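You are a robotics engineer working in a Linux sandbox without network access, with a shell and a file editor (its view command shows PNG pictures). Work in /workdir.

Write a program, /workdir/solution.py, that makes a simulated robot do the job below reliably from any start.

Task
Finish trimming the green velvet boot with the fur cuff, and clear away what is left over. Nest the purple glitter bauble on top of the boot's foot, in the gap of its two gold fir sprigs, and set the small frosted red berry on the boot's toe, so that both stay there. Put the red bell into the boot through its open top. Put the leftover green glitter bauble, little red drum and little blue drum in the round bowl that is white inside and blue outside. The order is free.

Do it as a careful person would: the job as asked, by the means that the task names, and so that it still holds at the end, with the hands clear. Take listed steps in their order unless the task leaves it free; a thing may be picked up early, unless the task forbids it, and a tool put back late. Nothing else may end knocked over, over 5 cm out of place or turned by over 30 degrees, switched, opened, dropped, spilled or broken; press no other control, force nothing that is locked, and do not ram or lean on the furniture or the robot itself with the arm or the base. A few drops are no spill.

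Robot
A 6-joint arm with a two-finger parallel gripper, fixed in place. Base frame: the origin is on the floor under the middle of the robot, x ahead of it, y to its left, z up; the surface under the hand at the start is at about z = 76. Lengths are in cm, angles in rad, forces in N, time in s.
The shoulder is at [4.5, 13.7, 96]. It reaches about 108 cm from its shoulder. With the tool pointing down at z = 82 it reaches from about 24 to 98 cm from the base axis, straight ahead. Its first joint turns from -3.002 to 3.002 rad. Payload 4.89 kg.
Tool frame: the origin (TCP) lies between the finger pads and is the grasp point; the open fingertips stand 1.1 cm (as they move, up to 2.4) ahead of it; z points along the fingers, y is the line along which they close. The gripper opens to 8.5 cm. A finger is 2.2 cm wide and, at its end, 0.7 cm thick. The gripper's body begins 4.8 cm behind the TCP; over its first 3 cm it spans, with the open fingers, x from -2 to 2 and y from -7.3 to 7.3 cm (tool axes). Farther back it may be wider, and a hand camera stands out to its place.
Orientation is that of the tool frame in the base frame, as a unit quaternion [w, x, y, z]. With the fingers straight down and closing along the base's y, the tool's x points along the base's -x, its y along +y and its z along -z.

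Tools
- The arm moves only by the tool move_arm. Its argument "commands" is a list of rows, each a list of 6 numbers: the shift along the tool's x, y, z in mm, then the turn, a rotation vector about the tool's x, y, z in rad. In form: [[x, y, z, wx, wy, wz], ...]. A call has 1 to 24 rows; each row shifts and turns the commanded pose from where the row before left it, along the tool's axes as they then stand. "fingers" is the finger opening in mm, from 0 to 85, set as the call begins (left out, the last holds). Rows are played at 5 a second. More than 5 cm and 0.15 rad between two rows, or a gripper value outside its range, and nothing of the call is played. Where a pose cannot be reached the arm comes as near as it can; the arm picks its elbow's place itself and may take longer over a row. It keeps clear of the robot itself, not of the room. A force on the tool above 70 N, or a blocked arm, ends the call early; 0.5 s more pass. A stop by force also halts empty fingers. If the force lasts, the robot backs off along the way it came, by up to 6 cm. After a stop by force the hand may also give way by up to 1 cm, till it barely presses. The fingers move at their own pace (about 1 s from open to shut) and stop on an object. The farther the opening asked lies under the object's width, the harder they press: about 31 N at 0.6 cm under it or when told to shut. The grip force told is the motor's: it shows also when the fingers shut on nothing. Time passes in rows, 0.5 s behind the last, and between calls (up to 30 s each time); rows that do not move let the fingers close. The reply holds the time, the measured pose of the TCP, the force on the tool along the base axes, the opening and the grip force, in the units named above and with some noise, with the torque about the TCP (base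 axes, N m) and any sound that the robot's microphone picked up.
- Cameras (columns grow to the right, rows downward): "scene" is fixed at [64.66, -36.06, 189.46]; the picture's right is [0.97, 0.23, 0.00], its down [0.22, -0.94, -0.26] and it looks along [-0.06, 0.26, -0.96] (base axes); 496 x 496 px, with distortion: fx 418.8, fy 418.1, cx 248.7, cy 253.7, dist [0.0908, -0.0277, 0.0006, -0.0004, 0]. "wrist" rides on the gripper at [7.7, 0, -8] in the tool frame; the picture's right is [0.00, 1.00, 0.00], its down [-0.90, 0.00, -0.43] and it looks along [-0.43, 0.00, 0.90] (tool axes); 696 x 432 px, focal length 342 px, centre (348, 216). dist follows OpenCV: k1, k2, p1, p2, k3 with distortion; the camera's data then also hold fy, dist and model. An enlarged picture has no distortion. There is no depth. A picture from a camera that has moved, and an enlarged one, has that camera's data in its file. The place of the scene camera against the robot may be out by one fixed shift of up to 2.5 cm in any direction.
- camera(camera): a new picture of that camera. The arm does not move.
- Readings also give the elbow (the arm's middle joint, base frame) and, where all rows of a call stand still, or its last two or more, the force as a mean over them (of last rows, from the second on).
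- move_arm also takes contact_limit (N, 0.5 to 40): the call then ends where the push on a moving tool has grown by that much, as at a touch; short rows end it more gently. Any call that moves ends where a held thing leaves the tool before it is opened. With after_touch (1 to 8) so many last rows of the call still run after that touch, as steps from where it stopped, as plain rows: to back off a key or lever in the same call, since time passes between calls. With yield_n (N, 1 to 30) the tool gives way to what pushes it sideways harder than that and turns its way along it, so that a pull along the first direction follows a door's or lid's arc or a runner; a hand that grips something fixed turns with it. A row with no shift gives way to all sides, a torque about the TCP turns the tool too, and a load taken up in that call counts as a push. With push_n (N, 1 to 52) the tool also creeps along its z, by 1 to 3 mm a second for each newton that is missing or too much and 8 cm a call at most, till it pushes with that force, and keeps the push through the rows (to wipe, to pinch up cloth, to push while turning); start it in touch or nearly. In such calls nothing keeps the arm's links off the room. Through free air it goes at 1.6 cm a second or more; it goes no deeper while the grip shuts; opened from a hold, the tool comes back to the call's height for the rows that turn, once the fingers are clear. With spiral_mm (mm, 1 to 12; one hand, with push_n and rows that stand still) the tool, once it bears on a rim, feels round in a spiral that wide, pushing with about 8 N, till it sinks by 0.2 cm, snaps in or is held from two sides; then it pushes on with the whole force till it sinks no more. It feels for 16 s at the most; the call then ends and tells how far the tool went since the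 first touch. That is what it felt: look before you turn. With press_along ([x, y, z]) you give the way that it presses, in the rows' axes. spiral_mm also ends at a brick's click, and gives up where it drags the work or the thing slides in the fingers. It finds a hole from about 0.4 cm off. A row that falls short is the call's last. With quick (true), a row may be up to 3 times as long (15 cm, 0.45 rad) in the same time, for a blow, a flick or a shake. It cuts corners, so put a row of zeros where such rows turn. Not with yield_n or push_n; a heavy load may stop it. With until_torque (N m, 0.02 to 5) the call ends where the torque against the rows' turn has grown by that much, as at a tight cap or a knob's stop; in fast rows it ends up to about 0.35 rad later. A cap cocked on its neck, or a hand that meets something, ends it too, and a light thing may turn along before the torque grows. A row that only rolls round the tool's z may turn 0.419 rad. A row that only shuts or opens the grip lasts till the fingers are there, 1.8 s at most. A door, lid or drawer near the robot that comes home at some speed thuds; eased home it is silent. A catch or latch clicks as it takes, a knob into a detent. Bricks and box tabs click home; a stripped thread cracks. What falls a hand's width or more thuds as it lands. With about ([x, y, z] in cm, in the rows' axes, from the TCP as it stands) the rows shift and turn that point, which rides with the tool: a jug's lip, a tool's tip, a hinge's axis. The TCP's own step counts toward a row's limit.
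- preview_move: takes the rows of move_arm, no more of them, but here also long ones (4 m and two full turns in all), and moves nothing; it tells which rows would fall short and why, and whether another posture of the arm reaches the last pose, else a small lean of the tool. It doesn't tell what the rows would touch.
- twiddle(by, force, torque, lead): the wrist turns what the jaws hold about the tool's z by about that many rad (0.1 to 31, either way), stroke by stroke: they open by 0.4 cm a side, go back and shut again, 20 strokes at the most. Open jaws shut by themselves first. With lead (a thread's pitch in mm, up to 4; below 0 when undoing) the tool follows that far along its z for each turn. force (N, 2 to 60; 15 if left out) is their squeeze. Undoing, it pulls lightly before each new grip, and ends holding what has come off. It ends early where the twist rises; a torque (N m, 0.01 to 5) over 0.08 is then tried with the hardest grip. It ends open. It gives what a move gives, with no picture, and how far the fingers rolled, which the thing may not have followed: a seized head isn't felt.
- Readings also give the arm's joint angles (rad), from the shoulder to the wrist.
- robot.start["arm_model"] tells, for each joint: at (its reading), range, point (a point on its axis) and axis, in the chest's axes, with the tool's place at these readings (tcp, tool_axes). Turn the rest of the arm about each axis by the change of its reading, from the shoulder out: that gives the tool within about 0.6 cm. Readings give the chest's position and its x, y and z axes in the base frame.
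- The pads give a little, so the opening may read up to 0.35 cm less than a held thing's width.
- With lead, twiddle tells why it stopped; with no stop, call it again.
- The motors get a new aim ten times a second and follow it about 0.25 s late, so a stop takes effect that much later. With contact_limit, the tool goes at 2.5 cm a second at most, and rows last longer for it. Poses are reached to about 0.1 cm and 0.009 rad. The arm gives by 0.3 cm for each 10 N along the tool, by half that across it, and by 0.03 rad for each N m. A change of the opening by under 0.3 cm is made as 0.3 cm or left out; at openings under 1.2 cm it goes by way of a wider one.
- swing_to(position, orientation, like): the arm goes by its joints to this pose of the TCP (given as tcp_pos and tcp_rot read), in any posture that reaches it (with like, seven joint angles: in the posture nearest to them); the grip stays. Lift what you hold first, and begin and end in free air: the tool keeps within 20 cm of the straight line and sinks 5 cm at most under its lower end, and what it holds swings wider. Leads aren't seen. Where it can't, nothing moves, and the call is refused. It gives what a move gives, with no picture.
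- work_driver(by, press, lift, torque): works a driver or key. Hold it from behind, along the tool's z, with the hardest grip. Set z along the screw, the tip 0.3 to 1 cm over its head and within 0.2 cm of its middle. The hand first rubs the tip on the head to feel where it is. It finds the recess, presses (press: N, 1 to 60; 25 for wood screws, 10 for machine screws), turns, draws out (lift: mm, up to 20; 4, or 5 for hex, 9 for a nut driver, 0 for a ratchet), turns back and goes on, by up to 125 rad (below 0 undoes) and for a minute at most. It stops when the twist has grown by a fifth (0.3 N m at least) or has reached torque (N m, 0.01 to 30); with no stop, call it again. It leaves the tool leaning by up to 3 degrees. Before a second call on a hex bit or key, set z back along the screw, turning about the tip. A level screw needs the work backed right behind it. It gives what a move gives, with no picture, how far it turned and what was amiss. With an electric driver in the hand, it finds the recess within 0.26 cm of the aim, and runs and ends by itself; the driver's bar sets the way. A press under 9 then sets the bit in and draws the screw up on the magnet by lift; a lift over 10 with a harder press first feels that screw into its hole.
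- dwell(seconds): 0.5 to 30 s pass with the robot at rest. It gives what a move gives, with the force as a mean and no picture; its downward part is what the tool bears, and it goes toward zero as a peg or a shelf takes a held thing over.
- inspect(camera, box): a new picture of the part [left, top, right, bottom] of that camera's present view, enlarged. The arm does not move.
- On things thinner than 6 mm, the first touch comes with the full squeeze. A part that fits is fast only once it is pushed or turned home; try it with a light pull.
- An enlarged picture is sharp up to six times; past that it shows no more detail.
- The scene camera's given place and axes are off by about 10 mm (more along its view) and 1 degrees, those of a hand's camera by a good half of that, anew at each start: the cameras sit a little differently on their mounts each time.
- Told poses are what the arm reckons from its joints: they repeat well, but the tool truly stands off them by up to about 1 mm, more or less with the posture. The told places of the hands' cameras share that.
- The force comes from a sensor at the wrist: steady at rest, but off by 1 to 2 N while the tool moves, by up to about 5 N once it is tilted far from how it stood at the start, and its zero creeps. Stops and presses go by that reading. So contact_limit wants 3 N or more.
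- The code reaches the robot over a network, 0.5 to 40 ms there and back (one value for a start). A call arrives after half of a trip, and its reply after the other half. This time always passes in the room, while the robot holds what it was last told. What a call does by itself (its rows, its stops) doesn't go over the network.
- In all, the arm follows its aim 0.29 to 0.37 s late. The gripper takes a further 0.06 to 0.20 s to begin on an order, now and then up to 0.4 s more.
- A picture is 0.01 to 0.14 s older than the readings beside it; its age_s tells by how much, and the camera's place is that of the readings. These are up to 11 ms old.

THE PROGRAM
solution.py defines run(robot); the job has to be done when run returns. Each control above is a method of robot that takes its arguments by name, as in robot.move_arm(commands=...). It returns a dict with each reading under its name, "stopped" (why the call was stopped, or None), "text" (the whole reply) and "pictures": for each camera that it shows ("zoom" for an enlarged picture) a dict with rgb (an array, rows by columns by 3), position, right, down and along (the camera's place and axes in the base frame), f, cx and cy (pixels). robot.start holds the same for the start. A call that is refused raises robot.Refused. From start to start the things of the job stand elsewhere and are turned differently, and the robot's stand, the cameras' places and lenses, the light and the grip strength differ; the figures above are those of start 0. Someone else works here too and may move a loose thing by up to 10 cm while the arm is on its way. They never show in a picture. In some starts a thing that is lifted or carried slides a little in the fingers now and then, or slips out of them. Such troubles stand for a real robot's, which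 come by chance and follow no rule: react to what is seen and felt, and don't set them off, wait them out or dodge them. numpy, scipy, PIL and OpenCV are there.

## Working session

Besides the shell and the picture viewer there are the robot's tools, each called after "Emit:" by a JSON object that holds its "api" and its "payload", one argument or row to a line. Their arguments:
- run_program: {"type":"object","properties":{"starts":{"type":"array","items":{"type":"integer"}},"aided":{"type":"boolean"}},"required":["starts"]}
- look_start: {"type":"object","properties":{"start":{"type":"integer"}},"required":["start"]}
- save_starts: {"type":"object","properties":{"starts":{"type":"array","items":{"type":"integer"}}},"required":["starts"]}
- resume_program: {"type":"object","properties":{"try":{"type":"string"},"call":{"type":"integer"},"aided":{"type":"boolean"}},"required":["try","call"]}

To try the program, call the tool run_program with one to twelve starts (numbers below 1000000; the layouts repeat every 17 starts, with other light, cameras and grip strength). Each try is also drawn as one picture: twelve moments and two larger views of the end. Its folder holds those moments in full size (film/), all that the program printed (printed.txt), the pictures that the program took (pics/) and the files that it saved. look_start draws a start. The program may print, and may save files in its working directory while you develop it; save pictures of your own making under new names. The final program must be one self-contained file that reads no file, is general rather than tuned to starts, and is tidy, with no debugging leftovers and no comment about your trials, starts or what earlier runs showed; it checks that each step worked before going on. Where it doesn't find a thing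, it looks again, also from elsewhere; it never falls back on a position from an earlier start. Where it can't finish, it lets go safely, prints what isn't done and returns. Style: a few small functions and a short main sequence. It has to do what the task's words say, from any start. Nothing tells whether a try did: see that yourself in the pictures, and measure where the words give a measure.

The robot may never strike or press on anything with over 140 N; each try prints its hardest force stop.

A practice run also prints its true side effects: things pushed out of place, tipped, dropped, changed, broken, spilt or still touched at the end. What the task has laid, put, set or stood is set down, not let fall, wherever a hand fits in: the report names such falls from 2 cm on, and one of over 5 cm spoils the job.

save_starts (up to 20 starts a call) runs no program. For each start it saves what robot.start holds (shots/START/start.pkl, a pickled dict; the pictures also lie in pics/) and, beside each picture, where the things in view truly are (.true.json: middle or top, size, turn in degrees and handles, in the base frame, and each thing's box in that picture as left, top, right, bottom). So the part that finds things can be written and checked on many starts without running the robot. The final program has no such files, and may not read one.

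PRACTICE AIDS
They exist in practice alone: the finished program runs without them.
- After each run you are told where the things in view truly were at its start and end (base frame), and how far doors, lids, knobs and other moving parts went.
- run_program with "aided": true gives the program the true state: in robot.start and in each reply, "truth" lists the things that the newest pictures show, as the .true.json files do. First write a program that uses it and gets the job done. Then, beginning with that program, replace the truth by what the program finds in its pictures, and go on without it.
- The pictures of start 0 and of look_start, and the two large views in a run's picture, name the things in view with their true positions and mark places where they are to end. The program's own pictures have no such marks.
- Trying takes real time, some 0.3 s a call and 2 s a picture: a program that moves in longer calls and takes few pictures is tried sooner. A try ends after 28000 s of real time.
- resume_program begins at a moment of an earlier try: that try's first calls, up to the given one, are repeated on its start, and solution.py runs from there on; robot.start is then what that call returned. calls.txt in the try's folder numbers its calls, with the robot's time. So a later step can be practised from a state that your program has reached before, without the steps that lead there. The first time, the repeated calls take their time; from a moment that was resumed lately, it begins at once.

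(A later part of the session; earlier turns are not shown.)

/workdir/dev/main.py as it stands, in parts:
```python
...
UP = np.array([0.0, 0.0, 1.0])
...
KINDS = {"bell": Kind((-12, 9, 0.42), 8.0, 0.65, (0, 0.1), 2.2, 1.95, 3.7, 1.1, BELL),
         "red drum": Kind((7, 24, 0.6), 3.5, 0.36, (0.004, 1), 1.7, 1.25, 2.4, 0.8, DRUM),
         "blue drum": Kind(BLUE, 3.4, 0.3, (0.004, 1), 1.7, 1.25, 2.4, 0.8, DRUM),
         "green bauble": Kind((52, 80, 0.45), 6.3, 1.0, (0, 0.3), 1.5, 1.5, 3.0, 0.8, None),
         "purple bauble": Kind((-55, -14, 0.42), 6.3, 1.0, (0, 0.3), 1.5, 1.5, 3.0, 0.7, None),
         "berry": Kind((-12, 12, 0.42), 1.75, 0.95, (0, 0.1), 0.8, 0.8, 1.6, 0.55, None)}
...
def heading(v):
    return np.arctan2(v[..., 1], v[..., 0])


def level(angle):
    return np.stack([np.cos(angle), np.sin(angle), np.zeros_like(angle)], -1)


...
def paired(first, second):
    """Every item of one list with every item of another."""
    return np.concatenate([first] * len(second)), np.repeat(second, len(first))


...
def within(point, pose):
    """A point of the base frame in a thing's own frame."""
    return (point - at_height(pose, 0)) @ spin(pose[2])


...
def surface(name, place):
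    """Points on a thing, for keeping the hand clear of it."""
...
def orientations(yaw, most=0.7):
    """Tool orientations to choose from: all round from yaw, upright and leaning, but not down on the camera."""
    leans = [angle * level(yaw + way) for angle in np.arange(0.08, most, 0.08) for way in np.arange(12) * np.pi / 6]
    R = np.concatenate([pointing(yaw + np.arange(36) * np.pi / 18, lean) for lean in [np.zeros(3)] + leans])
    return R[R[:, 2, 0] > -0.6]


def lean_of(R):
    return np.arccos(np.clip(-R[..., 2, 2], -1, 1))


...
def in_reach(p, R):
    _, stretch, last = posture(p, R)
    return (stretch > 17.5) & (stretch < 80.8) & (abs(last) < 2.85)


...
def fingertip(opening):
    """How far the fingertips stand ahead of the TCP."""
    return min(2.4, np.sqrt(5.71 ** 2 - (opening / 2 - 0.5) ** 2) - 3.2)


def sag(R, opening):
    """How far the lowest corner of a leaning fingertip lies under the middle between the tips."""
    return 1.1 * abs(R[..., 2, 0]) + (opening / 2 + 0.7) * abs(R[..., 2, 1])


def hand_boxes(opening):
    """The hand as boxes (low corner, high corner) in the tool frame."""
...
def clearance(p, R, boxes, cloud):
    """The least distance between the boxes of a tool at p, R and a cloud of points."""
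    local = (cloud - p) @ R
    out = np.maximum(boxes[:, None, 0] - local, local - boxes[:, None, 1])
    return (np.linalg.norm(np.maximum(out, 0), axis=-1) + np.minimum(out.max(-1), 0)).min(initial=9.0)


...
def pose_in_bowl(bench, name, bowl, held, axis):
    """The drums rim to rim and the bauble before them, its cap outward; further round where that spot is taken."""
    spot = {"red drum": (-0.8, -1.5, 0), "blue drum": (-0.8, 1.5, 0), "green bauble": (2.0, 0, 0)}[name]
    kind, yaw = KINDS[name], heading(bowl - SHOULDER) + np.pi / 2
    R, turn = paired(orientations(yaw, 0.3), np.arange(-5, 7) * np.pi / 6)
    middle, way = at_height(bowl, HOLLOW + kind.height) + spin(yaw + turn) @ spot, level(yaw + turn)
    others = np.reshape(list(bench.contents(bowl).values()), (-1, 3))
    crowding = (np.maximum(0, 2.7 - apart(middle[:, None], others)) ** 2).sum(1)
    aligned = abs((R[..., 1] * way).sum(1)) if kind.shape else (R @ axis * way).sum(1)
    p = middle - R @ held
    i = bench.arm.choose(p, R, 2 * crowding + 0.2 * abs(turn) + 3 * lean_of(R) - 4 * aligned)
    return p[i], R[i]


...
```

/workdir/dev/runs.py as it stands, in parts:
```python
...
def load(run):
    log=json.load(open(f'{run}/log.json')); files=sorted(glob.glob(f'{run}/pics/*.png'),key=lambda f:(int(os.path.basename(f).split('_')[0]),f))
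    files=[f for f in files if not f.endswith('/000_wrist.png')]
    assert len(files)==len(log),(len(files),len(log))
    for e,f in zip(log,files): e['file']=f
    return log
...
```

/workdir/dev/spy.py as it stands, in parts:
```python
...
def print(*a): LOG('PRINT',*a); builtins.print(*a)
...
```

Emit:
{"api": "run_program", "payload": {
  "starts": [1,5,7,12,15],
  "aided": true
}}

```text
start 1: the program ran to its end; ended at 368 s after 318 calls; force stops 0; side effects: none; picture: runs/019_start1/film.png
truly, at the start (base frame, cm): glitter bauble middle [50.5, -2.3, 77.5], turned 92.0 degrees; gap between the sprigs top [80.0, -36.0, 82.0], turned 167.0 degrees; frosted craft berry middle [41.7, -45.3, 76.8], turned -56.0 degrees; boot toe top [77.2, -34.8, 82.0], turned 167.0 degrees; bell ornament middle [67.1, -75.7, 77.7], turned -145.0 degrees; velvet boot ornament middle [84.0, -36.7, 82.6], turned 167.0 degrees; drum ornament middle [74.5, -15.5, 77.3], turned -54.0 degrees; cereal bowl middle [27.6, -34.9, 78.7], turned -136.0 degrees; drum ornament middle [68.2, -12.0, 77.3], turned 167.0 degrees; glitter bauble middle [46.1, -13.9, 77.5], turned -179.0 degrees
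truly, at the end (base frame, cm): glitter bauble middle [79.5, -36.5, 83.5], turned -31.0 degrees; gap between the sprigs top [80.0, -36.0, 82.0], turned 168.0 degrees; frosted craft berry middle [76.8, -34.0, 82.8], turned 102.0 degrees; boot toe top [77.2, -34.8, 82.0], turned 168.0 degrees; bell ornament middle [88.7, -35.8, 78.2], turned -102.0 degrees; velvet boot ornament middle [84.0, -36.7, 82.6], turned 168.0 degrees; drum ornament middle [27.2, -37.0, 78.1], turned -143.0 degrees; cereal bowl middle [27.2, -35.2, 78.7], turned -135.0 degrees; drum ornament middle [25.6, -34.4, 78.1], turned 30.0 degrees; glitter bauble middle [29.1, -34.6, 78.4], turned 23.0 degrees; gold fir sprig middle [80.5, -39.6, 83.6], turned 168.0 degrees; gold fir sprig middle [80.4, -31.5, 83.4], turned 168.0 degrees; wooden star middle [64.5, -50.8, 76.5], turned 157.0 degrees; wooden star middle [58.6, -50.6, 76.5], turned 145.0 degrees; fill light switch middle [95.6, -64.6, 78.8], turned to 12.0 degrees (shut -12.0, open 12.0); hot glue stick middle [48.8, -56.8, 83.4], turned -34.0 degrees
truly, parts that move: glue gun switch turns from -12 (shut) to 12 (open) degrees: 12 at the start, 12 to 12 on the way, 12 at the end; fill light switch turns from -12 (shut) to 12 (open) degrees: 12 at the start, 12 to 12 on the way, 12 at the end; glue gun feed collar slides from 0 (shut) to 4 (open) mm: -0 at the start, -0 to -0 on the way, -0 at the end; glue gun stand turns from 55 (shut) to 0 (open) degrees: -0 at the start, -0 to -0 on the way, -0 at the end; glue gun trigger turns from 0 (shut) to 20 (open) degrees: -0 at the start, -0 to -0 on the way, -0 at the end; drums drawer slides from 0 (shut) to 115 (open) mm: 0 at the start, 0 to 0 on the way, 0 at the end
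red drum: injected drop
blue drum: injected drop
berry: injected drop
Done: the boot is trimmed and the leftovers are in the bowl.

start 5: the program ran to its end; ended at 378 s after 360 calls; force stops 0; side effects: none; picture: runs/019_start5/film.png
truly, at the start (base frame, cm): glitter bauble middle [30.9, 11.4, 77.5], turned 5.0 degrees; gap between the sprigs top [82.1, 10.0, 82.0], turned -38.0 degrees; frosted craft berry middle [63.9, -2.4, 76.8], turned 131.0 degrees; boot toe top [84.0, 7.7, 82.0], turned -38.0 degrees; bell ornament middle [85.5, -36.5, 77.7], turned -9.0 degrees; velvet boot ornament middle [78.8, 12.4, 82.6], turned -38.0 degrees; drum ornament middle [58.9, 21.3, 77.3], turned 34.0 degrees; cereal bowl middle [32.5, -12.5, 78.7], turned -77.0 degrees; drum ornament middle [58.9, 13.2, 77.3], turned 103.0 degrees; glitter bauble middle [43.6, 19.2, 77.5], turned -27.0 degrees; lamp shade middle [72.0, -40.2, 139.5], turned to 0.0 degrees (shut 0.0, open 40.0)
truly, at the end (base frame, cm): glitter bauble middle [82.7, 10.1, 83.5], turned 121.0 degrees; gap between the sprigs top [82.1, 10.0, 82.0], turned -38.0 degrees; frosted craft berry middle [84.8, 6.9, 82.6], turned -44.0 degrees; boot toe top [84.0, 7.7, 82.0], turned -38.0 degrees; bell ornament middle [73.9, 13.8, 78.2], turned 42.0 degrees; velvet boot ornament middle [78.8, 12.3, 82.6], turned -38.0 degrees; cereal bowl middle [32.4, -12.7, 78.7], turned -78.0 degrees; gold fir sprig middle [83.2, 13.4, 83.6], turned -38.0 degrees; gold fir sprig middle [79.7, 6.1, 83.4], turned -38.0 degrees; fill light switch middle [108.3, -3.1, 78.8], turned to 12.0 degrees (shut -12.0, open 12.0); velvet offcut middle [76.1, 36.8, 76.1], its own corners [[74.6,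 26.7, 76.1], [85.7, 36.6, 76.1], [77.7, 46.4, 76.1], [66.5, 36.6, 76.2]], 100% lying open; baubles drawer middle [102.7, 41.1, 79.2], slid to 0.0 (shut 0.0, open 11.5); wooden star middle [72.2, -19.4, 76.5], turned -170.0 degrees
truly, parts that move: lamp shade turns from 0 (shut) to 40 (open) degrees: 0 at the start, 0 to 0 on the way, 0 at the end; fill light switch turns from -12 (shut) to 12 (open) degrees: 12 at the start, 12 to 12 on the way, 12 at the end; drums drawer slides from 0 (shut) to 115 (open) mm: 0 at the start, 0 to 0 on the way, 0 at the end; baubles drawer slides from 0 (shut) to 115 (open) mm: 0 at the start, 0 to 0 on the way, 0 at the end; glue gun stand turns from 55 (shut) to 0 (open) degrees: -0 at the start, -0 to -0 on the way, -0 at the end; glue gun feed collar slides from 0 (shut) to 4 (open) mm: -0 at the start, -0 to -0 on the way, -0 at the end; glue gun trigger turns from 0 (shut) to 20 (open) degrees: -0 at the start, -0 to -0 on the way, -0 at the end; glue gun switch turns from -12 (shut) to 12 (open) degrees: 12 at the start, 12 to 12 on the way, 12 at the end
red drum: injected drop
blue drum: injected drop
berry: injected drop
Done: the boot is trimmed and the leftovers are in the bowl.

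start 7: the program ran to its end; ended at 345 s after 330 calls; force stops 0; side effects: none; picture: runs/019_start7/film.png
truly, at the start (base frame, cm): glitter bauble middle [34.6, -35.6, 77.5], turned -35.0 degrees; gap between the sprigs top [56.6, -63.5, 82.0], turned -26.0 degrees; frosted craft berry middle [33.9, -51.4, 76.8], turned 69.0 degrees; boot toe top [59.0, -65.3, 82.0], turned -26.0 degrees; bell ornament middle [44.9, -85.8, 77.7], turned 100.0 degrees; velvet boot ornament middle [52.9, -61.8, 82.6], turned -26.0 degrees; drum ornament middle [48.6, -33.4, 77.3], turned -158.0 degrees; cereal bowl middle [17.7, -39.6, 78.7], turned -50.0 degrees; drum ornament middle [58.1, -48.8, 77.3], turned -147.0 degrees; glitter bauble middle [39.4, -19.9, 77.5], turned 40.0 degrees
truly, at the end (base frame, cm): glitter bauble middle [57.3, -63.1, 83.5], turned 135.0 degrees; gap between the sprigs top [56.6, -63.4, 82.0], turned -26.0 degrees; frosted craft berry middle [60.0, -65.6, 82.8], turned -8.0 degrees; boot toe top [59.0, -65.3, 82.0], turned -26.0 degrees; bell ornament middle [44.4, -64.2, 77.7], turned 140.0 degrees; velvet boot ornament middle [52.9, -61.8, 82.6], turned -26.0 degrees; drum ornament middle [17.2, -41.5, 78.1], turned -161.0 degrees; cereal bowl middle [17.6, -39.7, 78.7], turned -52.0 degrees; drum ornament middle [16.4, -38.3, 78.1], turned -161.0 degrees; gold fir sprig middle [57.0, -59.8, 83.6], turned -26.0 degrees; gold fir sprig middle [55.1, -67.7, 83.4], turned -26.0 degrees; wooden star middle [39.7, -75.6, 76.5], turned 157.0 degrees; velvet offcut middle [76.3, -38.4, 76.1], its own corners [[68.2, -44.4, 76.1], [83.0, -45.4, 76.1], [84.2, -32.7, 76.1], [69.4, -31.7, 76.2]], 100% lying open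; wooden star middle [33.9, -75.4, 76.5], turned 145.0 degrees; fill light switch middle [70.9, -89.3, 78.8], turned to 12.0 degrees (shut -12.0, open 12.0); drums drawer middle [98.1, -54.1, 86.8], slid to 0.0 (shut 0.0, open 11.5)
truly, parts that move: glue gun switch turns from -12 (shut) to 12 (open) degrees: 12 at the start, 12 to 12 on the way, 12 at the end; glue gun trigger turns from 0 (shut) to 20 (open) degrees: -0 at the start, -0 to -0 on the way, -0 at the end; fill light switch turns from -12 (shut) to 12 (open) degrees: 12 at the start, 12 to 12 on the way, 12 at the end; glue gun stand turns from 55 (shut) to 0 (open) degrees: -0 at the start, -0 to -0 on the way, -0 at the end; glue gun feed collar slides from 0 (shut) to 4 (open) mm: -0 at the start, -0 to -0 on the way, -0 at the end; drums drawer slides from 0 (shut) to 115 (open) mm: 0 at the start, 0 to 0 on the way, 0 at the end; baubles drawer slides from 0 (shut) to 115 (open) mm: 0 at the start, 0 to 0 on the way, 0 at the end
bell: injected drop
bell: the fingers do not fit in between it and the boot
red drum: injected drop
blue drum: injected drop
bell: the fingers do not fit in between it and the boot
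Not done: bell.

start 12: the program ran to its end; ended at 367 s after 366 calls; force stops 0; side effects: none; picture: runs/019_start12/film.png
truly, at the start (base frame, cm): glitter bauble middle [33.9, -20.3, 77.5], turned 69.0 degrees; gap between the sprigs top [68.0, -49.3, 82.0], turned 147.0 degrees; frosted craft berry middle [56.4, -47.0, 76.8], turned -137.0 degrees; boot toe top [65.9, -47.2, 82.0], turned 147.0 degrees; bell ornament middle [59.1, -79.5, 77.7], turned 105.0 degrees; velvet boot ornament middle [71.6, -51.4, 82.6], turned 147.0 degrees; drum ornament middle [38.4, -45.7, 77.3], turned -25.0 degrees; cereal bowl middle [15.1, -42.4, 78.7], turned -76.0 degrees; drum ornament middle [43.3, -41.6, 77.3], turned -53.0 degrees; glitter bauble middle [38.9, -16.1, 77.5], turned 125.0 degrees
truly, at the end (base frame, cm): glitter bauble middle [67.5, -49.5, 83.5], turned -54.0 degrees; gap between the sprigs top [68.0, -49.3, 82.0], turned 147.0 degrees; frosted craft berry middle [65.0, -47.0, 82.8], turned 169.0 degrees; boot toe top [65.9, -47.2, 82.0], turned 147.0 degrees; bell ornament middle [76.1, -53.6, 77.8], turned 18.0 degrees; velvet boot ornament middle [71.6, -51.4, 82.6], turned 147.0 degrees; cereal bowl middle [15.1, -42.5, 78.7], turned -78.0 degrees; gold fir sprig middle [67.2, -52.8, 83.6], turned 147.0 degrees; gold fir sprig middle [70.0, -45.2, 83.4], turned 147.0 degrees; velvet offcut middle [79.8, -34.8, 76.1], its own corners [[71.7, -40.9, 76.1], [86.5, -41.8, 76.1], [87.7, -29.1, 76.1], [72.9, -28.2, 76.2]], 100% lying open; wooden star middle [43.2, -72.0, 76.5], turned 157.0 degrees; drums drawer middle [101.7, -50.6, 86.8], slid to 0.0 (shut 0.0, open 11.5); fill light switch middle [74.4, -85.8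, 78.8], turned to 12.0 degrees (shut -12.0, open 12.0); baubles drawer middle [101.7, -50.6, 79.2], slid to 0.0 (shut 0.0, open 11.5); wooden star middle [37.4, -71.9, 76.5], turned 145.0 degrees
truly, parts that move: glue gun trigger turns from 0 (shut) to 20 (open) degrees: -0 at the start, -0 to -0 on the way, -0 at the end; glue gun switch turns from -12 (shut) to 12 (open) degrees: 12 at the start, 12 to 12 on the way, 12 at the end; drums drawer slides from 0 (shut) to 115 (open) mm: 0 at the start, 0 to 0 on the way, 0 at the end; baubles drawer slides from 0 (shut) to 115 (open) mm: 0 at the start, 0 to 0 on the way, 0 at the end; fill light switch turns from -12 (shut) to 12 (open) degrees: 12 at the start, 12 to 12 on the way, 12 at the end; glue gun feed collar slides from 0 (shut) to 4 (open) mm: -0 at the start, -0 to -0 on the way, -0 at the end
bell: injected drop
red drum: injected drop
blue drum: injected drop
Done: the boot is trimmed and the leftovers are in the bowl.

start 15: the program ran to its end; ended at 384 s after 393 calls; force stops 0; side effects: none; picture: runs/019_start15/film.png
truly, at the start (base frame, cm): glitter bauble middle [32.5, 0.5, 77.5], turned -41.0 degrees; gap between the sprigs top [70.8, 12.1, 82.0], turned 85.0 degrees; frosted craft berry middle [68.4, -11.1, 76.8], turned -34.0 degrees; boot toe top [71.7, 14.9, 82.0], turned 85.0 degrees; bell ornament middle [100.9, -14.4, 77.7], turned 133.0 degrees; velvet boot ornament middle [70.7, 8.0, 82.6], turned 85.0 degrees; drum ornament middle [79.5, 16.9, 77.3], turned 154.0 degrees; cereal bowl middle [39.7, -25.6, 78.7], turned 168.0 degrees; drum ornament middle [52.9, 8.1, 77.3], turned -141.0 degrees; glitter bauble middle [49.4, -6.3, 77.5],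 turned -68.0 degrees
truly, at the end (base frame, cm): glitter bauble middle [70.3, 12.3, 83.5], turned -117.0 degrees; gap between the sprigs top [70.8, 12.0, 82.0], turned 85.0 degrees; frosted craft berry middle [71.9, 15.7, 82.8], turned 65.0 degrees; boot toe top [71.7, 14.9, 82.0], turned 85.0 degrees; bell ornament middle [68.8, 4.9, 77.3], turned -44.0 degrees; velvet boot ornament middle [70.7, 7.9, 82.6], turned 85.0 degrees; drum ornament middle [40.1, -27.5, 78.1], turned -124.0 degrees; cereal bowl middle [39.5, -25.9, 78.7], turned 169.0 degrees; drum ornament middle [37.7, -26.0, 78.1], turned 136.0 degrees; glitter bauble middle [40.9, -24.5, 78.4], turned 59.0 degrees; gold fir sprig middle [75.4, 12.2, 83.4], turned 85.0 degrees; gold fir sprig middle [67.3, 11.1, 83.6], turned 85.0 degrees; wooden star middle [76.5, -15.4, 76.5], turned -158.0 degrees; velvet offcut middle [76.1, 36.8, 76.1], its own corners [[74.6, 26.8, 76.1], [85.7, 36.6, 76.1], [77.6, 46.4, 76.1], [66.5, 36.6, 76.2]], 100% lying open; wooden star middle [72.2, -19.4, 76.5], turned -170.0 degrees; fill light switch middle [108.3, -3.1, 78.8], turned to 12.0 degrees (shut -12.0, open 12.0)
truly, parts that move: glue gun switch turns from -12 (shut) to 12 (open) degrees: 12 at the start, 12 to 12 on the way, 12 at the end; glue gun trigger turns from 0 (shut) to 20 (open) degrees: -0 at the start, -0 to -0 on the way, -0 at the end; glue gun stand turns from 55 (shut) to 0 (open) degrees: -0 at the start, -0 to -0 on the way, -0 at the end; drums drawer slides from 0 (shut) to 115 (open) mm: 0 at the start, 0 to 0 on the way, 0 at the end; glue gun feed collar slides from 0 (shut) to 4 (open) mm: -0 at the start, -0 to -0 on the way, -0 at the end; fill light switch turns from -12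 (shut) to 12 (open) degrees: 12 at the start, 12 to 12 on the way, 12 at the end; baubles drawer slides from 0 (shut) to 115 (open) mm: 0 at the start, 0 to 0 on the way, 0 at the end
bell: injected drop
red drum: injected drop
blue drum: injected drop
Done: the boot is trimmed and the leftovers are in the bowl.
```

```bash
cd /workdir && grep -E "DROPPED|STOP|set " runs/019_start{1,5,12,15}/log.txt | grep -E "set" | awk '{printf "%s ",$NF} /set/&&NR%6==0{print ""}'; for r in 1 5 7 12 15; do python3 - <<E
import json
L=json.load(open('runs/019_start$r/log.json'))
print($r,sorted({tuple(round(x,1) for x in t['centre']) for e in L for t in e['truth'] if 'drum' in t['name'] and t['centre'][2]<77.2}))
E
done; cat > /tmp/b.py <<'E'
import sys; sys.path.insert(0,'/workdir/dev')
from main import *
np.set_printoptions(suppress=True,precision=2,linewidth=190)
for boot,mid,axis in (((52.9,-61.8,np.radians(-26)),(44.4,-64.2,77.95),np.cos(.4)*level(np.radians(140))-np.sin(.4)*UP),((60,-51.3,np.radians(51)),(56,-60.9,77.95),UP)):
    boot=np.array(boot); mid=np.array(mid); kind=KINDS['bell']; print(within(mid,boot))
    R,slack=paired(orientations(heading(axis),1.1),[1.8,1.0]); opening=kind.width+slack; along=axis@R
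    off=np.arcsin(np.clip(abs(along[:,1]),0,1))
    depth=np.minimum(kind.depth,(kind.height-0.25-sag(R,opening))/-R[:,2,2])
    cost=16*off**2+lean_of(R)-0.5*slack+np.where(depth<0.15,np.inf,4*(1-depth/kind.depth)**2)
    p=mid-R[...,2]*(fingertip(kind.width)-depth)[:,None]; cloud=surface('boot',boot)
    ok=np.where(np.isfinite(cost))[0]; g=np.array([clearance(p[i],R[i],hand_boxes(opening[i]),cloud) for i in ok])
    rank=np.argsort(np.argsort(cost))
    for lo in(-0.5,0,0.3,0.6):
        k=ok[g>lo]
        if len(k): i=k[cost[k].argmin()]; print(lo,'rank',rank[i],'cost',cost[i].round(2),'off',off[i].round(2),'lean',lean_of(R[i]).round(2),'depth',depth[i].round(2),in_reach(p[i],R[i]))
        else: print(lo,None)
E
python3 /tmp/b.py
```

```text
-0.92 0.18 0.12 1.12 -0.04 -0.02 
-1.02 0.25 0.23 0.51 -0.09 -0.01 
-0.94 0.24 0.73 0.21 -0.11 -0.26 
-1.01 0.22 0.48 1.04 0.01 0.14 
1 []
5 []
7 []
12 [(29.3, -41.5, 77.1)]
15 []
[-6.59 -5.88 77.95]
-0.5 rank 1171 cost 1.43 off 0.31 lean 0.64 depth 0.87 True
0 rank 2812 cost 6.34 off 0.57 lean 0.64 depth 0.57 True
0.3 rank 3989 cost 11.63 off 0.76 lean 0.48 depth 0.17 True
0.6 rank 4242 cost 13.13 off 0.82 lean 0.56 depth 0.25 True
[-9.98 -2.93 77.95]
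-0.5 rank 966 cost -0.5 off 0.0 lean 0.4 depth 1.1 True
0 rank 1641 cost -0.34 off 0.0 lean 0.56 depth 1.1 True
0.3 rank 1641 cost -0.34 off 0.0 lean 0.56 depth 1.1 True
0.6 rank 1969 cost -0.26 off 0.0 lean 0.64 depth 1.1 False
```

```bash
cd /workdir && sed -i 's/"red drum": (-0.8, -1.5, 0), "blue drum": (-0.8, 1.5, 0), "green bauble": (2.0, 0, 0)/"red drum": (-0.7, -1.5, 0), "blue drum": (-0.7, 1.5, 0), "green bauble": (2.1, 0, 0)/' dev/main.py && awk 'length>120{print FILENAME": "FNR}' dev/main.py; python3 -m pyflakes dev/main.py 2>&1 | head; python3 - <<'E'
import ast,re
s=open('/workdir/dev/main.py').read(); t=ast.parse(s)
F=[(n.end_lineno-n.lineno+1,n.name) for n in ast.walk(t) if isinstance(n,ast.FunctionDef)]
print(len(F),sorted(F)[-8:],[n for _,n in F if len(re.findall(r'\b'+n+r'\b',s))<2])
E
cp dev/main.py solution.py; cp dev/main.py dev/main_v3.py
```

```text
python3.13: No module named pyflakes
97 [(16, 'grasp'), (17, 'route'), (17, 'survey'), (20, 'patches_of'), (20, 'poses_of'), (22, 'calibrated'), (22, 'turned_pose'), (24, 'pick')] ['run']
```

Emit:
{"api": "run_program", "payload": {
  "starts": [170,171,172,173,174,175,176,177,178]
}}

```text
start 170: the program ran to its end; ended at 267 s after 237 calls; force stops 0; side effects: none; picture: runs/020_start170/film.png
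truly, at the start (base frame, cm): glitter bauble middle [30.8, 10.4, 77.5], turned 106.0 degrees; gap between the sprigs top [91.7, 4.7, 82.0], turned -52.0 degrees; frosted craft berry middle [66.1, 1.8, 76.8], turned 12.0 degrees; boot toe top [93.0, 2.0, 82.0], turned -52.0 degrees; bell ornament middle [101.4, -33.7, 77.7], turned -77.0 degrees; velvet boot ornament middle [89.0, 7.8, 82.6], turned -52.0 degrees; drum ornament middle [65.3, 18.0, 77.3], turned 150.0 degrees; cereal bowl middle [32.4, -17.3, 78.7], turned -170.0 degrees; drum ornament middle [51.6, 1.5, 77.3], turned 112.0 degrees; glitter bauble middle [40.8, 15.7, 77.5], turned 103.0 degrees
truly, at the end (base frame, cm): glitter bauble middle [92.4, 4.6, 83.5], turned 109.0 degrees; gap between the sprigs top [91.7, 4.7, 82.0], turned -52.0 degrees; frosted craft berry middle [93.7, 1.3, 82.8], turned -30.0 degrees; boot toe top [93.1, 2.0, 82.0], turned -52.0 degrees; bell ornament middle [87.5, 10.5, 77.6], turned 158.0 degrees; velvet boot ornament middle [89.0, 7.8, 82.6], turned -52.0 degrees; drum ornament middle [33.1, -19.1, 78.1], turned 64.0 degrees; cereal bowl middle [32.2, -17.5, 78.7], turned -169.0 degrees; drum ornament middle [30.4, -17.6, 78.1], turned 55.0 degrees; glitter bauble middle [33.2, -15.9, 78.4], turned 49.0 degrees; gold fir sprig middle [93.6, 7.8, 83.6], turned -52.0 degrees; gold fir sprig middle [88.5, 1.5, 83.4], turned -52.0 degrees; fill light switch middle [108.3, -8.1, 78.8], turned to 12.0 degrees (shut -12.0, open 12.0); drums drawer middle [102.7, 36.1, 86.8], slid to 0.0 (shut 0.0, open 11.5); baubles drawer middle [102.7, 36.1, 79.2], slid to 0.0 (shut 0.0, open 11.5); velvet offcut middle [76.1, 31.8, 76.1], its own corners [[74.6, 21.7, 76.1],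 [85.7, 31.6, 76.1], [77.7, 41.4, 76.1], [66.5, 31.6, 76.2]], 100% lying open
truly, parts that move: fill light switch turns from -12 (shut) to 12 (open) degrees: 12 at the start, 12 to 12 on the way, 12 at the end; drums drawer slides from 0 (shut) to 115 (open) mm: 0 at the start, 0 to 0 on the way, 0 at the end; baubles drawer slides from 0 (shut) to 115 (open) mm: 0 at the start, 0 to 0 on the way, 0 at the end; glue gun stand turns from 55 (shut) to 0 (open) degrees: -0 at the start, -0 to -0 on the way, -0 at the end
Done: the boot is trimmed and the leftovers are in the bowl.

start 171: the program ran to its end; ended at 291 s after 229 calls; force stops 0; side effects: none; picture: runs/020_start171/film.png
truly, at the start (base frame, cm): glitter bauble middle [50.5, -2.3, 77.5], turned 92.0 degrees; gap between the sprigs top [80.0, -36.0, 82.0], turned 167.0 degrees; frosted craft berry middle [41.7, -45.3, 76.8], turned -56.0 degrees; boot toe top [77.2, -34.8, 82.0], turned 167.0 degrees; bell ornament middle [67.1, -75.7, 77.7], turned -145.0 degrees; velvet boot ornament middle [84.0, -36.7, 82.6], turned 167.0 degrees; drum ornament middle [74.5, -15.5, 77.3], turned -54.0 degrees; cereal bowl middle [27.6, -34.9, 78.7], turned -136.0 degrees; drum ornament middle [68.2, -12.0, 77.3], turned 167.0 degrees; glitter bauble middle [46.1, -13.9, 77.5], turned -179.0 degrees
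truly, at the end (base frame, cm): glitter bauble middle [79.5, -36.4, 83.5], turned -32.0 degrees; gap between the sprigs top [80.0, -36.0, 82.0], turned 167.0 degrees; frosted craft berry middle [76.4, -34.8, 82.8], turned -170.0 degrees; boot toe top [77.3, -34.8, 82.0], turned 167.0 degrees; bell ornament middle [88.5, -35.8, 78.2], turned -105.0 degrees; velvet boot ornament middle [84.0, -36.7, 82.6], turned 167.0 degrees; drum ornament middle [27.3, -36.8, 78.1], turned 137.0 degrees; cereal bowl middle [27.3, -35.1, 78.7], turned -136.0 degrees; drum ornament middle [25.8, -34.2, 78.1], turned 28.0 degrees; glitter bauble middle [29.0, -34.1, 78.5], turned 18.0 degrees; gold fir sprig middle [80.5, -39.6, 83.6], turned 167.0 degrees; gold fir sprig middle [80.4, -31.5, 83.4], turned 167.0 degrees; wooden star middle [64.5, -50.8, 76.5], turned 157.0 degrees; wooden star middle [58.6, -50.6, 76.5], turned 145.0 degrees; fill light switch middle [95.6, -64.6, 78.8], turned to 12.0 degrees (shut -12.0, open 12.0); hot glue stick middle [48.8, -56.8, 83.4], turned -34.0 degrees
truly, parts that move: glue gun switch turns from -12 (shut) to 12 (open) degrees: 12 at the start, 12 to 12 on the way, 12 at the end; drums drawer slides from 0 (shut) to 115 (open) mm: 0 at the start, 0 to 0 on the way, 0 at the end; glue gun stand turns from 55 (shut) to 0 (open) degrees: -0 at the start, -0 to -0 on the way, -0 at the end; baubles drawer slides from 0 (shut) to 115 (open) mm: 0 at the start, 0 to 0 on the way, 0 at the end; glue gun trigger turns from 0 (shut) to 20 (open) degrees: -0 at the start, -0 to -0 on the way, -0 at the end; fill light switch turns from -12 (shut) to 12 (open) degrees: 12 at the start, 12 to 12 on the way, 12 at the end
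Done: the boot is trimmed and the leftovers are in the bowl.

start 172: the program ran to its end; ended at 300 s after 230 calls; force stops 0; side effects: none; picture: runs/020_start172/film.png
truly, at the start (base frame, cm): glitter bauble middle [47.6, -6.6, 77.5], turned 146.0 degrees; gap between the sprigs top [96.9, 10.3, 82.0], turned -123.0 degrees; frosted craft berry middle [57.2, -24.5, 76.8], turned -31.0 degrees; boot toe top [94.8, 8.2, 82.0], turned -123.0 degrees; bell ornament middle [63.1, -27.6, 77.7], turned -90.0 degrees; velvet boot ornament middle [98.9, 13.8, 82.6], turned -123.0 degrees; drum ornament middle [66.5, 8.6, 77.3], turned 52.0 degrees; cereal bowl middle [39.1, -32.0, 78.7], turned -14.0 degrees; drum ornament middle [58.2, -6.5, 77.3], turned -23.0 degrees; glitter bauble middle [45.7, 26.1, 77.5], turned 137.0 degrees
truly, at the end (base frame, cm): glitter bauble middle [97.5, 10.0, 83.5], turned 38.0 degrees; gap between the sprigs top [97.0, 10.3, 82.0], turned -122.0 degrees; frosted craft berry middle [94.1, 7.8, 82.8], turned 157.0 degrees; boot toe top [94.9, 8.1, 82.0], turned -122.0 degrees; bell ornament middle [100.0, 18.5, 77.3], turned -20.0 degrees; velvet boot ornament middle [99.0, 13.8, 82.6], turned -122.0 degrees; drum ornament middle [39.4, -33.9, 78.1], turned -130.0 degrees; cereal bowl middle [38.9, -32.2, 78.7], turned -14.0 degrees; drum ornament middle [37.2, -31.8, 78.1], turned -136.0 degrees; glitter bauble middle [40.5, -31.1, 78.4], turned 50.0 degrees; gold fir sprig middle [92.8, 12.2, 83.4], turned -122.0 degrees; gold fir sprig middle [100.5, 9.5, 83.6], turned -122.0 degrees; drums drawer middle [102.7, 36.1, 86.8], slid to 0.0 (shut 0.0, open 11.5); baubles drawer middle [102.7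, 36.1, 79.2], slid to 0.0 (shut 0.0, open 11.5); fill light switch middle [108.3, -8.1, 78.8], turned to 12.0 degrees (shut -12.0, open 12.0); velvet offcut middle [76.1, 31.8, 76.1], its own corners [[74.6, 21.7, 76.1], [85.7, 31.6, 76.1], [77.7, 41.4, 76.1], [66.5, 31.6, 76.2]], 100% lying open
truly, parts that move: glue gun trigger turns from 0 (shut) to 20 (open) degrees: -0 at the start, -0 to -0 on the way, -0 at the end; glue gun stand turns from 55 (shut) to 0 (open) degrees: -0 at the start, -0 to -0 on the way, -0 at the end; glue gun switch turns from -12 (shut) to 12 (open) degrees: 12 at the start, 12 to 12 on the way, 12 at the end; fill light switch turns from -12 (shut) to 12 (open) degrees: 12 at the start, 12 to 12 on the way, 12 at the end; drums drawer slides from 0 (shut) to 115 (open) mm: 0 at the start, 0 to 0 on the way, 0 at the end; baubles drawer slides from 0 (shut) to 115 (open) mm: 0 at the start, 0 to 0 on the way, 0 at the end; berries drawer slides from 0 (shut) to 115 (open) mm: 0 at the start, 0 to 0 on the way, 0 at the end
Done: the boot is trimmed and the leftovers are in the bowl.

start 173: the program ran to its end; ended at 290 s after 240 calls; force stops 0; side effects: none; picture: runs/020_start173/film.png
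truly, at the start (base frame, cm): glitter bauble middle [44.6, 4.4, 77.5], turned -30.0 degrees; gap between the sprigs top [90.0, 9.3, 82.0], turned 74.0 degrees; frosted craft berry middle [74.5, -6.5, 76.8], turned -143.0 degrees; boot toe top [91.4, 11.9, 82.0], turned 74.0 degrees; bell ornament middle [100.1, -28.7, 77.7], turned -20.0 degrees; velvet boot ornament middle [89.1, 5.3, 82.6], turned 74.0 degrees; drum ornament middle [71.5, 8.3, 77.3], turned 74.0 degrees; cereal bowl middle [44.2, -43.8, 78.7], turned 1.0 degrees; drum ornament middle [55.8, 4.4, 77.3], turned -90.0 degrees; glitter bauble middle [44.4, -3.3, 77.5], turned 109.0 degrees; lamp shade middle [72.0, -45.2, 139.5], turned to 0.0 degrees (shut 0.0, open 40.0); hot glue stick middle [69.7, -35.7, 83.4], turned 11.0 degrees
truly, at the end (base frame, cm): glitter bauble middle [89.5, 9.5, 83.5], turned -122.0 degrees; gap between the sprigs top [90.0, 9.2, 82.0], turned 74.0 degrees; frosted craft berry middle [91.5, 12.8, 82.8], turned 85.0 degrees; boot toe top [91.4, 11.9, 82.0], turned 74.0 degrees; bell ornament middle [89.7, -0.1, 77.3], turned 162.0 degrees; velvet boot ornament middle [89.1, 5.3, 82.6], turned 74.0 degrees; drum ornament middle [44.3, -45.7, 78.1], turned 46.0 degrees; cereal bowl middle [43.9, -44.0, 78.7], turned 2.0 degrees; drum ornament middle [42.2, -43.5, 78.1], turned -141.0 degrees; glitter bauble middle [45.4, -42.6, 78.5], turned 40.0 degrees; gold fir sprig middle [94.5, 8.6, 83.4], turned 74.0 degrees; gold fir sprig middle [86.4, 9.0, 83.6], turned 74.0 degrees; fill light switch middle [108.3, -8.1, 78.8], turned to 12.0 degrees (shut -12.0, open 12.0); drums drawer middle [102.7, 36.1, 86.8], slid to 0.0 (shut 0.0, open 11.5); baubles drawer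 middle [102.7, 36.1, 79.2], slid to 0.0 (shut 0.0, open 11.5); velvet offcut middle [76.1, 31.8, 76.1], its own corners [[74.6, 21.7, 76.1], [85.7, 31.6, 76.1], [77.7, 41.4, 76.1], [66.5, 31.6, 76.2]], 100% lying open
truly, parts that move: lamp shade turns from 0 (shut) to 40 (open) degrees: 0 at the start, 0 to 0 on the way, 0 at the end; glue gun trigger turns from 0 (shut) to 20 (open) degrees: -0 at the start, -0 to -0 on the way, -0 at the end; glue gun stand turns from 55 (shut) to 0 (open) degrees: -0 at the start, -0 to -0 on the way, -0 at the end; glue gun switch turns from -12 (shut) to 12 (open) degrees: 12 at the start, 12 to 12 on the way, 12 at the end; fill light switch turns from -12 (shut) to 12 (open) degrees: 12 at the start, 12 to 12 on the way, 12 at the end; drums drawer slides from 0 (shut) to 115 (open) mm: 0 at the start, 0 to 0 on the way, 0 at the end; baubles drawer slides from 0 (shut) to 115 (open) mm: 0 at the start, 0 to 0 on the way, 0 at the end
Done: the boot is trimmed and the leftovers are in the bowl.

start 174: the program ran to its end; ended at 268 s after 226 calls; force stops 0; side effects: none; picture: runs/020_start174/film.png
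truly, at the start (base frame, cm): glitter bauble middle [31.1, 2.3, 77.5], turned -21.0 degrees; gap between the sprigs top [82.0, 2.6, 82.0], turned -154.0 degrees; frosted craft berry middle [57.6, 13.3, 76.8], turned -126.0 degrees; boot toe top [79.1, 1.8, 82.0], turned -154.0 degrees; bell ornament middle [67.8, -8.3, 77.7], turned -14.0 degrees; velvet boot ornament middle [85.6, 4.6, 82.6], turned -154.0 degrees; drum ornament middle [61.6, 8.1, 77.3], turned 156.0 degrees; cereal bowl middle [34.0, -26.4, 78.7], turned -63.0 degrees; drum ornament middle [54.5, 2.1, 77.3], turned 112.0 degrees; glitter bauble middle [45.2, -3.9, 77.5], turned 70.0 degrees
truly, at the end (base frame, cm): glitter bauble middle [81.9, 1.8, 83.5], turned -2.0 degrees; gap between the sprigs top [82.0, 2.6, 82.0], turned -154.0 degrees; frosted craft berry middle [78.3, 1.2, 82.8], turned -133.0 degrees; boot toe top [79.1, 1.8, 82.0], turned -154.0 degrees; bell ornament middle [90.8, 4.8, 77.3], turned 116.0 degrees; velvet boot ornament middle [85.6, 4.6, 82.6], turned -154.0 degrees; cereal bowl middle [33.9, -26.6, 78.7], turned -64.0 degrees; glitter bauble middle [35.2, -25.3, 78.4], turned 40.0 degrees; gold fir sprig middle [84.7, 0.1, 83.6], turned -154.0 degrees; gold fir sprig middle [79.5, 6.4, 83.4], turned -154.0 degrees; wooden star middle [76.5, -15.4, 76.5], turned -158.0 degrees; fill light switch middle [108.3, -3.1, 78.8], turned to 12.0 degrees (shut -12.0, open 12.0); wooden star middle [72.2, -19.4, 76.5], turned -170.0 degrees; glue gun feed collar middle [72.1, -30.2, 82.2], slid to -0.0 (shut 0.0, open 0.4); hot glue stick middle [69.7, -30.7, 83.4], turned 11.0 degrees; glue gun stand middle [76.9, -29.3, 76.7], turned to -0.0 degrees (shut 55.0, open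 0.0)
truly, parts that move: glue gun trigger turns from 0 (shut) to 20 (open) degrees: -0 at the start, -0 to -0 on the way, -0 at the end; fill light switch turns from -12 (shut) to 12 (open) degrees: 12 at the start, 12 to 12 on the way, 12 at the end; glue gun switch turns from -12 (shut) to 12 (open) degrees: 12 at the start, 12 to 12 on the way, 12 at the end; glue gun feed collar slides from 0 (shut) to 4 (open) mm: -0 at the start, -0 to -0 on the way, -0 at the end; glue gun stand turns from 55 (shut) to 0 (open) degrees: -0 at the start, -0 to -0 on the way, -0 at the end
Done: the boot is trimmed and the leftovers are in the bowl.

start 175: the program ran to its end; ended at 270 s after 231 calls; force stops 0; side effects: none; picture: runs/020_start175/film.png
truly, at the start (base frame, cm): glitter bauble middle [30.9, 11.4, 77.5], turned 5.0 degrees; gap between the sprigs top [82.1, 10.0, 82.0], turned -38.0 degrees; frosted craft berry middle [63.9, -2.4, 76.8], turned 131.0 degrees; boot toe top [84.0, 7.7, 82.0], turned -38.0 degrees; bell ornament middle [85.5, -36.5, 77.7], turned -9.0 degrees; velvet boot ornament middle [78.8, 12.4, 82.6], turned -38.0 degrees; drum ornament middle [58.9, 21.3, 77.3], turned 34.0 degrees; cereal bowl middle [32.5, -12.5, 78.7], turned -77.0 degrees; drum ornament middle [58.9, 13.2, 77.3], turned 103.0 degrees; glitter bauble middle [43.6, 19.2, 77.5], turned -27.0 degrees; lamp shade middle [72.0, -40.2, 139.5], turned to 0.0 degrees (shut 0.0, open 40.0)
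truly, at the end (base frame, cm): glitter bauble middle [82.4, 10.3, 83.5], turned 120.0 degrees; gap between the sprigs top [82.1, 10.0, 82.0], turned -38.0 degrees; frosted craft berry middle [84.7, 7.2, 82.8], turned -18.0 degrees; boot toe top [84.0, 7.7, 82.0], turned -38.0 degrees; bell ornament middle [74.5, 13.4, 78.2], turned 59.0 degrees; velvet boot ornament middle [78.7, 12.4, 82.6], turned -38.0 degrees; gold fir sprig middle [83.2, 13.4, 83.6], turned -38.0 degrees; gold fir sprig middle [79.7, 6.1, 83.4], turned -38.0 degrees; velvet offcut middle [76.1, 36.8, 76.1], its own corners [[74.6, 26.8, 76.1], [85.7, 36.6, 76.1], [77.6, 46.4, 76.1], [66.5, 36.6, 76.2]], 100% lying open; fill light switch middle [108.3, -3.1, 78.8], turned to 12.0 degrees (shut -12.0, open 12.0); drums drawer middle [102.7, 41.1, 86.8], slid to 0.0 (shut 0.0, open 11.5); baubles drawer middle [102.7, 41.1, 79.2], slid to 0.0 (shut 0.0, open 11.5)
truly, parts that move: lamp shade turns from 0 (shut) to 40 (open) degrees: 0 at the start, 0 to 0 on the way, 0 at the end; glue gun trigger turns from 0 (shut) to 20 (open) degrees: -0 at the start, -0 to -0 on the way, -0 at the end; fill light switch turns from -12 (shut) to 12 (open) degrees: 12 at the start, 12 to 12 on the way, 12 at the end; drums drawer slides from 0 (shut) to 115 (open) mm: 0 at the start, 0 to 0 on the way, 0 at the end; glue gun feed collar slides from 0 (shut) to 4 (open) mm: -0 at the start, -0 to -0 on the way, -0 at the end; glue gun stand turns from 55 (shut) to 0 (open) degrees: -0 at the start, -0 to -0 on the way, -0 at the end; baubles drawer slides from 0 (shut) to 115 (open) mm: 0 at the start, 0 to 0 on the way, 0 at the end; glue gun switch turns from -12 (shut) to 12 (open) degrees: 12 at the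 start, 12 to 12 on the way, 12 at the end
Done: the boot is trimmed and the leftovers are in the bowl.

start 176: the program ran to its end; ended at 285 s after 227 calls; force stops 0; side effects: none; picture: runs/020_start176/film.png
truly, at the start (base frame, cm): glitter bauble middle [44.3, -8.2, 77.5], turned -154.0 degrees; gap between the sprigs top [86.3, -4.1, 82.0], turned -160.0 degrees; frosted craft berry middle [67.4, -11.3, 76.8], turned -2.0 degrees; boot toe top [83.4, -4.5, 82.0], turned -160.0 degrees; bell ornament middle [95.0, -27.8, 77.7], turned 96.0 degrees; velvet boot ornament middle [90.1, -2.5, 82.6], turned -160.0 degrees; drum ornament middle [52.9, 2.3, 77.3], turned -11.0 degrees; cereal bowl middle [41.5, -36.9, 78.7], turned -43.0 degrees; drum ornament middle [71.2, 16.0, 77.3], turned -49.0 degrees; glitter bauble middle [50.7, 26.8, 77.5], turned -33.0 degrees
truly, at the end (base frame, cm): glitter bauble middle [86.2, -4.6, 83.5], turned -9.0 degrees; gap between the sprigs top [86.3, -4.0, 82.0], turned -160.0 degrees; frosted craft berry middle [82.4, -4.9, 82.8], turned -138.0 degrees; boot toe top [83.4, -4.5, 82.0], turned -160.0 degrees; bell ornament middle [93.4, 1.1, 77.3], turned -65.0 degrees; velvet boot ornament middle [90.1, -2.5, 82.6], turned -160.0 degrees; drum ornament middle [41.7, -38.7, 78.1], turned 50.0 degrees; cereal bowl middle [41.3, -37.1, 78.7], turned -43.0 degrees; drum ornament middle [39.6, -36.5, 78.1], turned -139.0 degrees; glitter bauble middle [43.1, -36.0, 78.5], turned 37.0 degrees; gold fir sprig middle [88.7, -6.8, 83.6], turned -160.0 degrees; gold fir sprig middle [84.2, 0.0, 83.4], turned -160.0 degrees; wooden star middle [76.5, -15.4, 76.5], turned -158.0 degrees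; fill light switch middle [108.3, -3.1, 78.8], turned to 12.0 degrees (shut -12.0, open 12.0); wooden star middle [72.2, -19.4, 76.5], turned -170.0 degrees; glue gun feed collar middle [72.1, -30.2, 82.2], slid to -0.0 (shut 0.0, open 0.4)
truly, parts that move: glue gun switch turns from -12 (shut) to 12 (open) degrees: 12 at the start, 12 to 12 on the way, 12 at the end; glue gun trigger turns from 0 (shut) to 20 (open) degrees: -0 at the start, -0 to -0 on the way, -0 at the end; glue gun stand turns from 55 (shut) to 0 (open) degrees: -0 at the start, -0 to -0 on the way, -0 at the end; fill light switch turns from -12 (shut) to 12 (open) degrees: 12 at the start, 12 to 12 on the way, 12 at the end; glue gun feed collar slides from 0 (shut) to 4 (open) mm: -0 at the start, -0 to -0 on the way, -0 at the end; drums drawer slides from 0 (shut) to 115 (open) mm: 0 at the start, 0 to 0 on the way, 0 at the end; baubles drawer slides from 0 (shut) to 115 (open) mm: 0 at the start, 0 to 0 on the way, 0 at the end
Done: the boot is trimmed and the leftovers are in the bowl.

start 177: the program ran to its end; ended at 271 s after 228 calls; force stops 0; side effects: none; picture: runs/020_start177/film.png
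truly, at the start (base frame, cm): glitter bauble middle [34.6, -35.6, 77.5], turned -35.0 degrees; gap between the sprigs top [56.6, -63.5, 82.0], turned -26.0 degrees; frosted craft berry middle [33.9, -51.4, 76.8], turned 69.0 degrees; boot toe top [59.0, -65.3, 82.0], turned -26.0 degrees; bell ornament middle [44.9, -85.8, 77.7], turned 100.0 degrees; velvet boot ornament middle [52.9, -61.8, 82.6], turned -26.0 degrees; drum ornament middle [48.6, -33.4, 77.3], turned -158.0 degrees; cereal bowl middle [17.7, -39.6, 78.7], turned -50.0 degrees; drum ornament middle [58.1, -48.8, 77.3], turned -147.0 degrees; glitter bauble middle [39.4, -19.9, 77.5], turned 40.0 degrees; gold fir sprig middle [57.0, -59.8, 83.6], turned -26.0 degrees
truly, at the end (base frame, cm): glitter bauble middle [57.2, -63.3, 83.5], turned 138.0 degrees; gap between the sprigs top [56.6, -63.5, 82.0], turned -27.0 degrees; frosted craft berry middle [59.7, -65.5, 82.8], turned -4.0 degrees; boot toe top [59.0, -65.4, 82.0], turned -27.0 degrees; bell ornament middle [48.3, -61.7, 78.2], turned 66.0 degrees; velvet boot ornament middle [52.9, -61.8, 82.6], turned -27.0 degrees; drum ornament middle [17.0, -41.4, 78.1], turned -158.0 degrees; cereal bowl middle [17.4, -39.7, 78.7], turned -50.0 degrees; drum ornament middle [16.0, -38.6, 78.1], turned -166.0 degrees; glitter bauble middle [19.1, -38.7, 78.5], turned 16.0 degrees; gold fir sprig middle [55.1, -67.8, 83.4], turned -27.0 degrees; gold fir sprig middle [57.0, -59.9, 83.6], turned -27.0 degrees; wooden star middle [39.7, -75.6, 76.5], turned 157.0 degrees; fill light switch middle [70.9, -89.3, 78.8], turned to 12.0 degrees (shut -12.0, open 12.0); glue gun middle [25.0, -82.2, 80.0], turned -34.0 degrees; velvet offcut middle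 [76.3, -38.4, 76.1], its own corners [[68.2, -44.4, 76.1], [83.0, -45.4, 76.1], [84.2, -32.7, 76.1], [69.4, -31.7, 76.2]], 100% lying open
truly, parts that move: glue gun switch turns from -12 (shut) to 12 (open) degrees: 12 at the start, 12 to 12 on the way, 12 at the end; glue gun trigger turns from 0 (shut) to 20 (open) degrees: -0 at the start, -0 to -0 on the way, -0 at the end; fill light switch turns from -12 (shut) to 12 (open) degrees: 12 at the start, 12 to 12 on the way, 12 at the end; glue gun stand turns from 55 (shut) to 0 (open) degrees: -0 at the start, -0 to -0 on the way, -0 at the end; glue gun feed collar slides from 0 (shut) to 4 (open) mm: -0 at the start, -0 to -0 on the way, -0 at the end; drums drawer slides from 0 (shut) to 115 (open) mm: 0 at the start, 0 to 0 on the way, 0 at the end; baubles drawer slides from 0 (shut) to 115 (open) mm: 0 at the start, 0 to 0 on the way, 0 at the end
Done: the boot is trimmed and the leftovers are in the bowl.

start 178: the program ran to its end; ended at 285 s after 233 calls; force stops 0; side effects: none; picture: runs/020_start178/film.png
truly, at the start (base frame, cm): glitter bauble middle [28.4, 27.9, 77.5], turned -176.0 degrees; gap between the sprigs top [92.8, 33.9, 82.0], turned -83.0 degrees; frosted craft berry middle [61.6, -3.6, 76.8], turned 95.0 degrees; boot toe top [92.5, 30.9, 82.0], turned -83.0 degrees; bell ornament middle [99.6, 6.8, 77.7], turned 75.0 degrees; velvet boot ornament middle [92.1, 37.9, 82.6], turned -83.0 degrees; drum ornament middle [70.6, 43.2, 77.3], turned 57.0 degrees; cereal bowl middle [44.8, 1.9, 78.7], turned 153.0 degrees; drum ornament middle [60.4, 20.5, 77.3], turned 120.0 degrees; glitter bauble middle [47.2, 50.0, 77.5], turned -26.0 degrees
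truly, at the end (base frame, cm): glitter bauble middle [93.4, 33.6, 83.6], turned 65.0 degrees; gap between the sprigs top [92.7, 33.9, 82.0], turned -83.0 degrees; frosted craft berry middle [92.2, 30.3, 82.8], turned -112.0 degrees; boot toe top [92.5, 30.9, 82.0], turned -83.0 degrees; bell ornament middle [89.7, 44.1, 77.3], turned -24.0 degrees; velvet boot ornament middle [92.0, 37.9, 82.6], turned -83.0 degrees; cereal bowl middle [44.8, 1.7, 78.7], turned 152.0 degrees; gold fir sprig middle [88.3, 32.8, 83.4], turned -83.0 degrees; gold fir sprig middle [95.9, 35.6, 83.6], turned -83.0 degrees; drums drawer middle [102.7, 61.1, 86.8], slid to 0.0 (shut 0.0, open 11.5); velvet offcut middle [76.1, 56.8, 76.1], its own corners [[74.6, 46.8, 76.1], [85.7, 56.6, 76.1], [77.6, 66.4, 76.1], [66.5, 56.6, 76.2]], 100% lying open; fill light switch middle [108.3, 16.9, 78.8], turned to 12.0 degrees (shut -12.0, open 12.0); baubles drawer middle [102.7, 61.1, 79.2], slid to 0.0 (shut 0.0, open 11.5); wooden star middle [72.2, 0.6, 76.5], turned -170.0 degrees
truly, parts that move: glue gun switch turns from -12 (shut) to 12 (open) degrees: 12 at the start, 12 to 12 on the way, 12 at the end; glue gun trigger turns from 0 (shut) to 20 (open) degrees: -0 at the start, -0 to -0 on the way, -0 at the end; fill light switch turns from -12 (shut) to 12 (open) degrees: 12 at the start, 12 to 12 on the way, 12 at the end; drums drawer slides from 0 (shut) to 115 (open) mm: 0 at the start, 0 to 0 on the way, 0 at the end; baubles drawer slides from 0 (shut) to 115 (open) mm: 0 at the start, 0 to 0 on the way, 0 at the end; glue gun stand turns from 55 (shut) to 0 (open) degrees: -0 at the start, -0 to -0 on the way, -0 at the end
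Done: the boot is trimmed and the leftovers are in the bowl.
```

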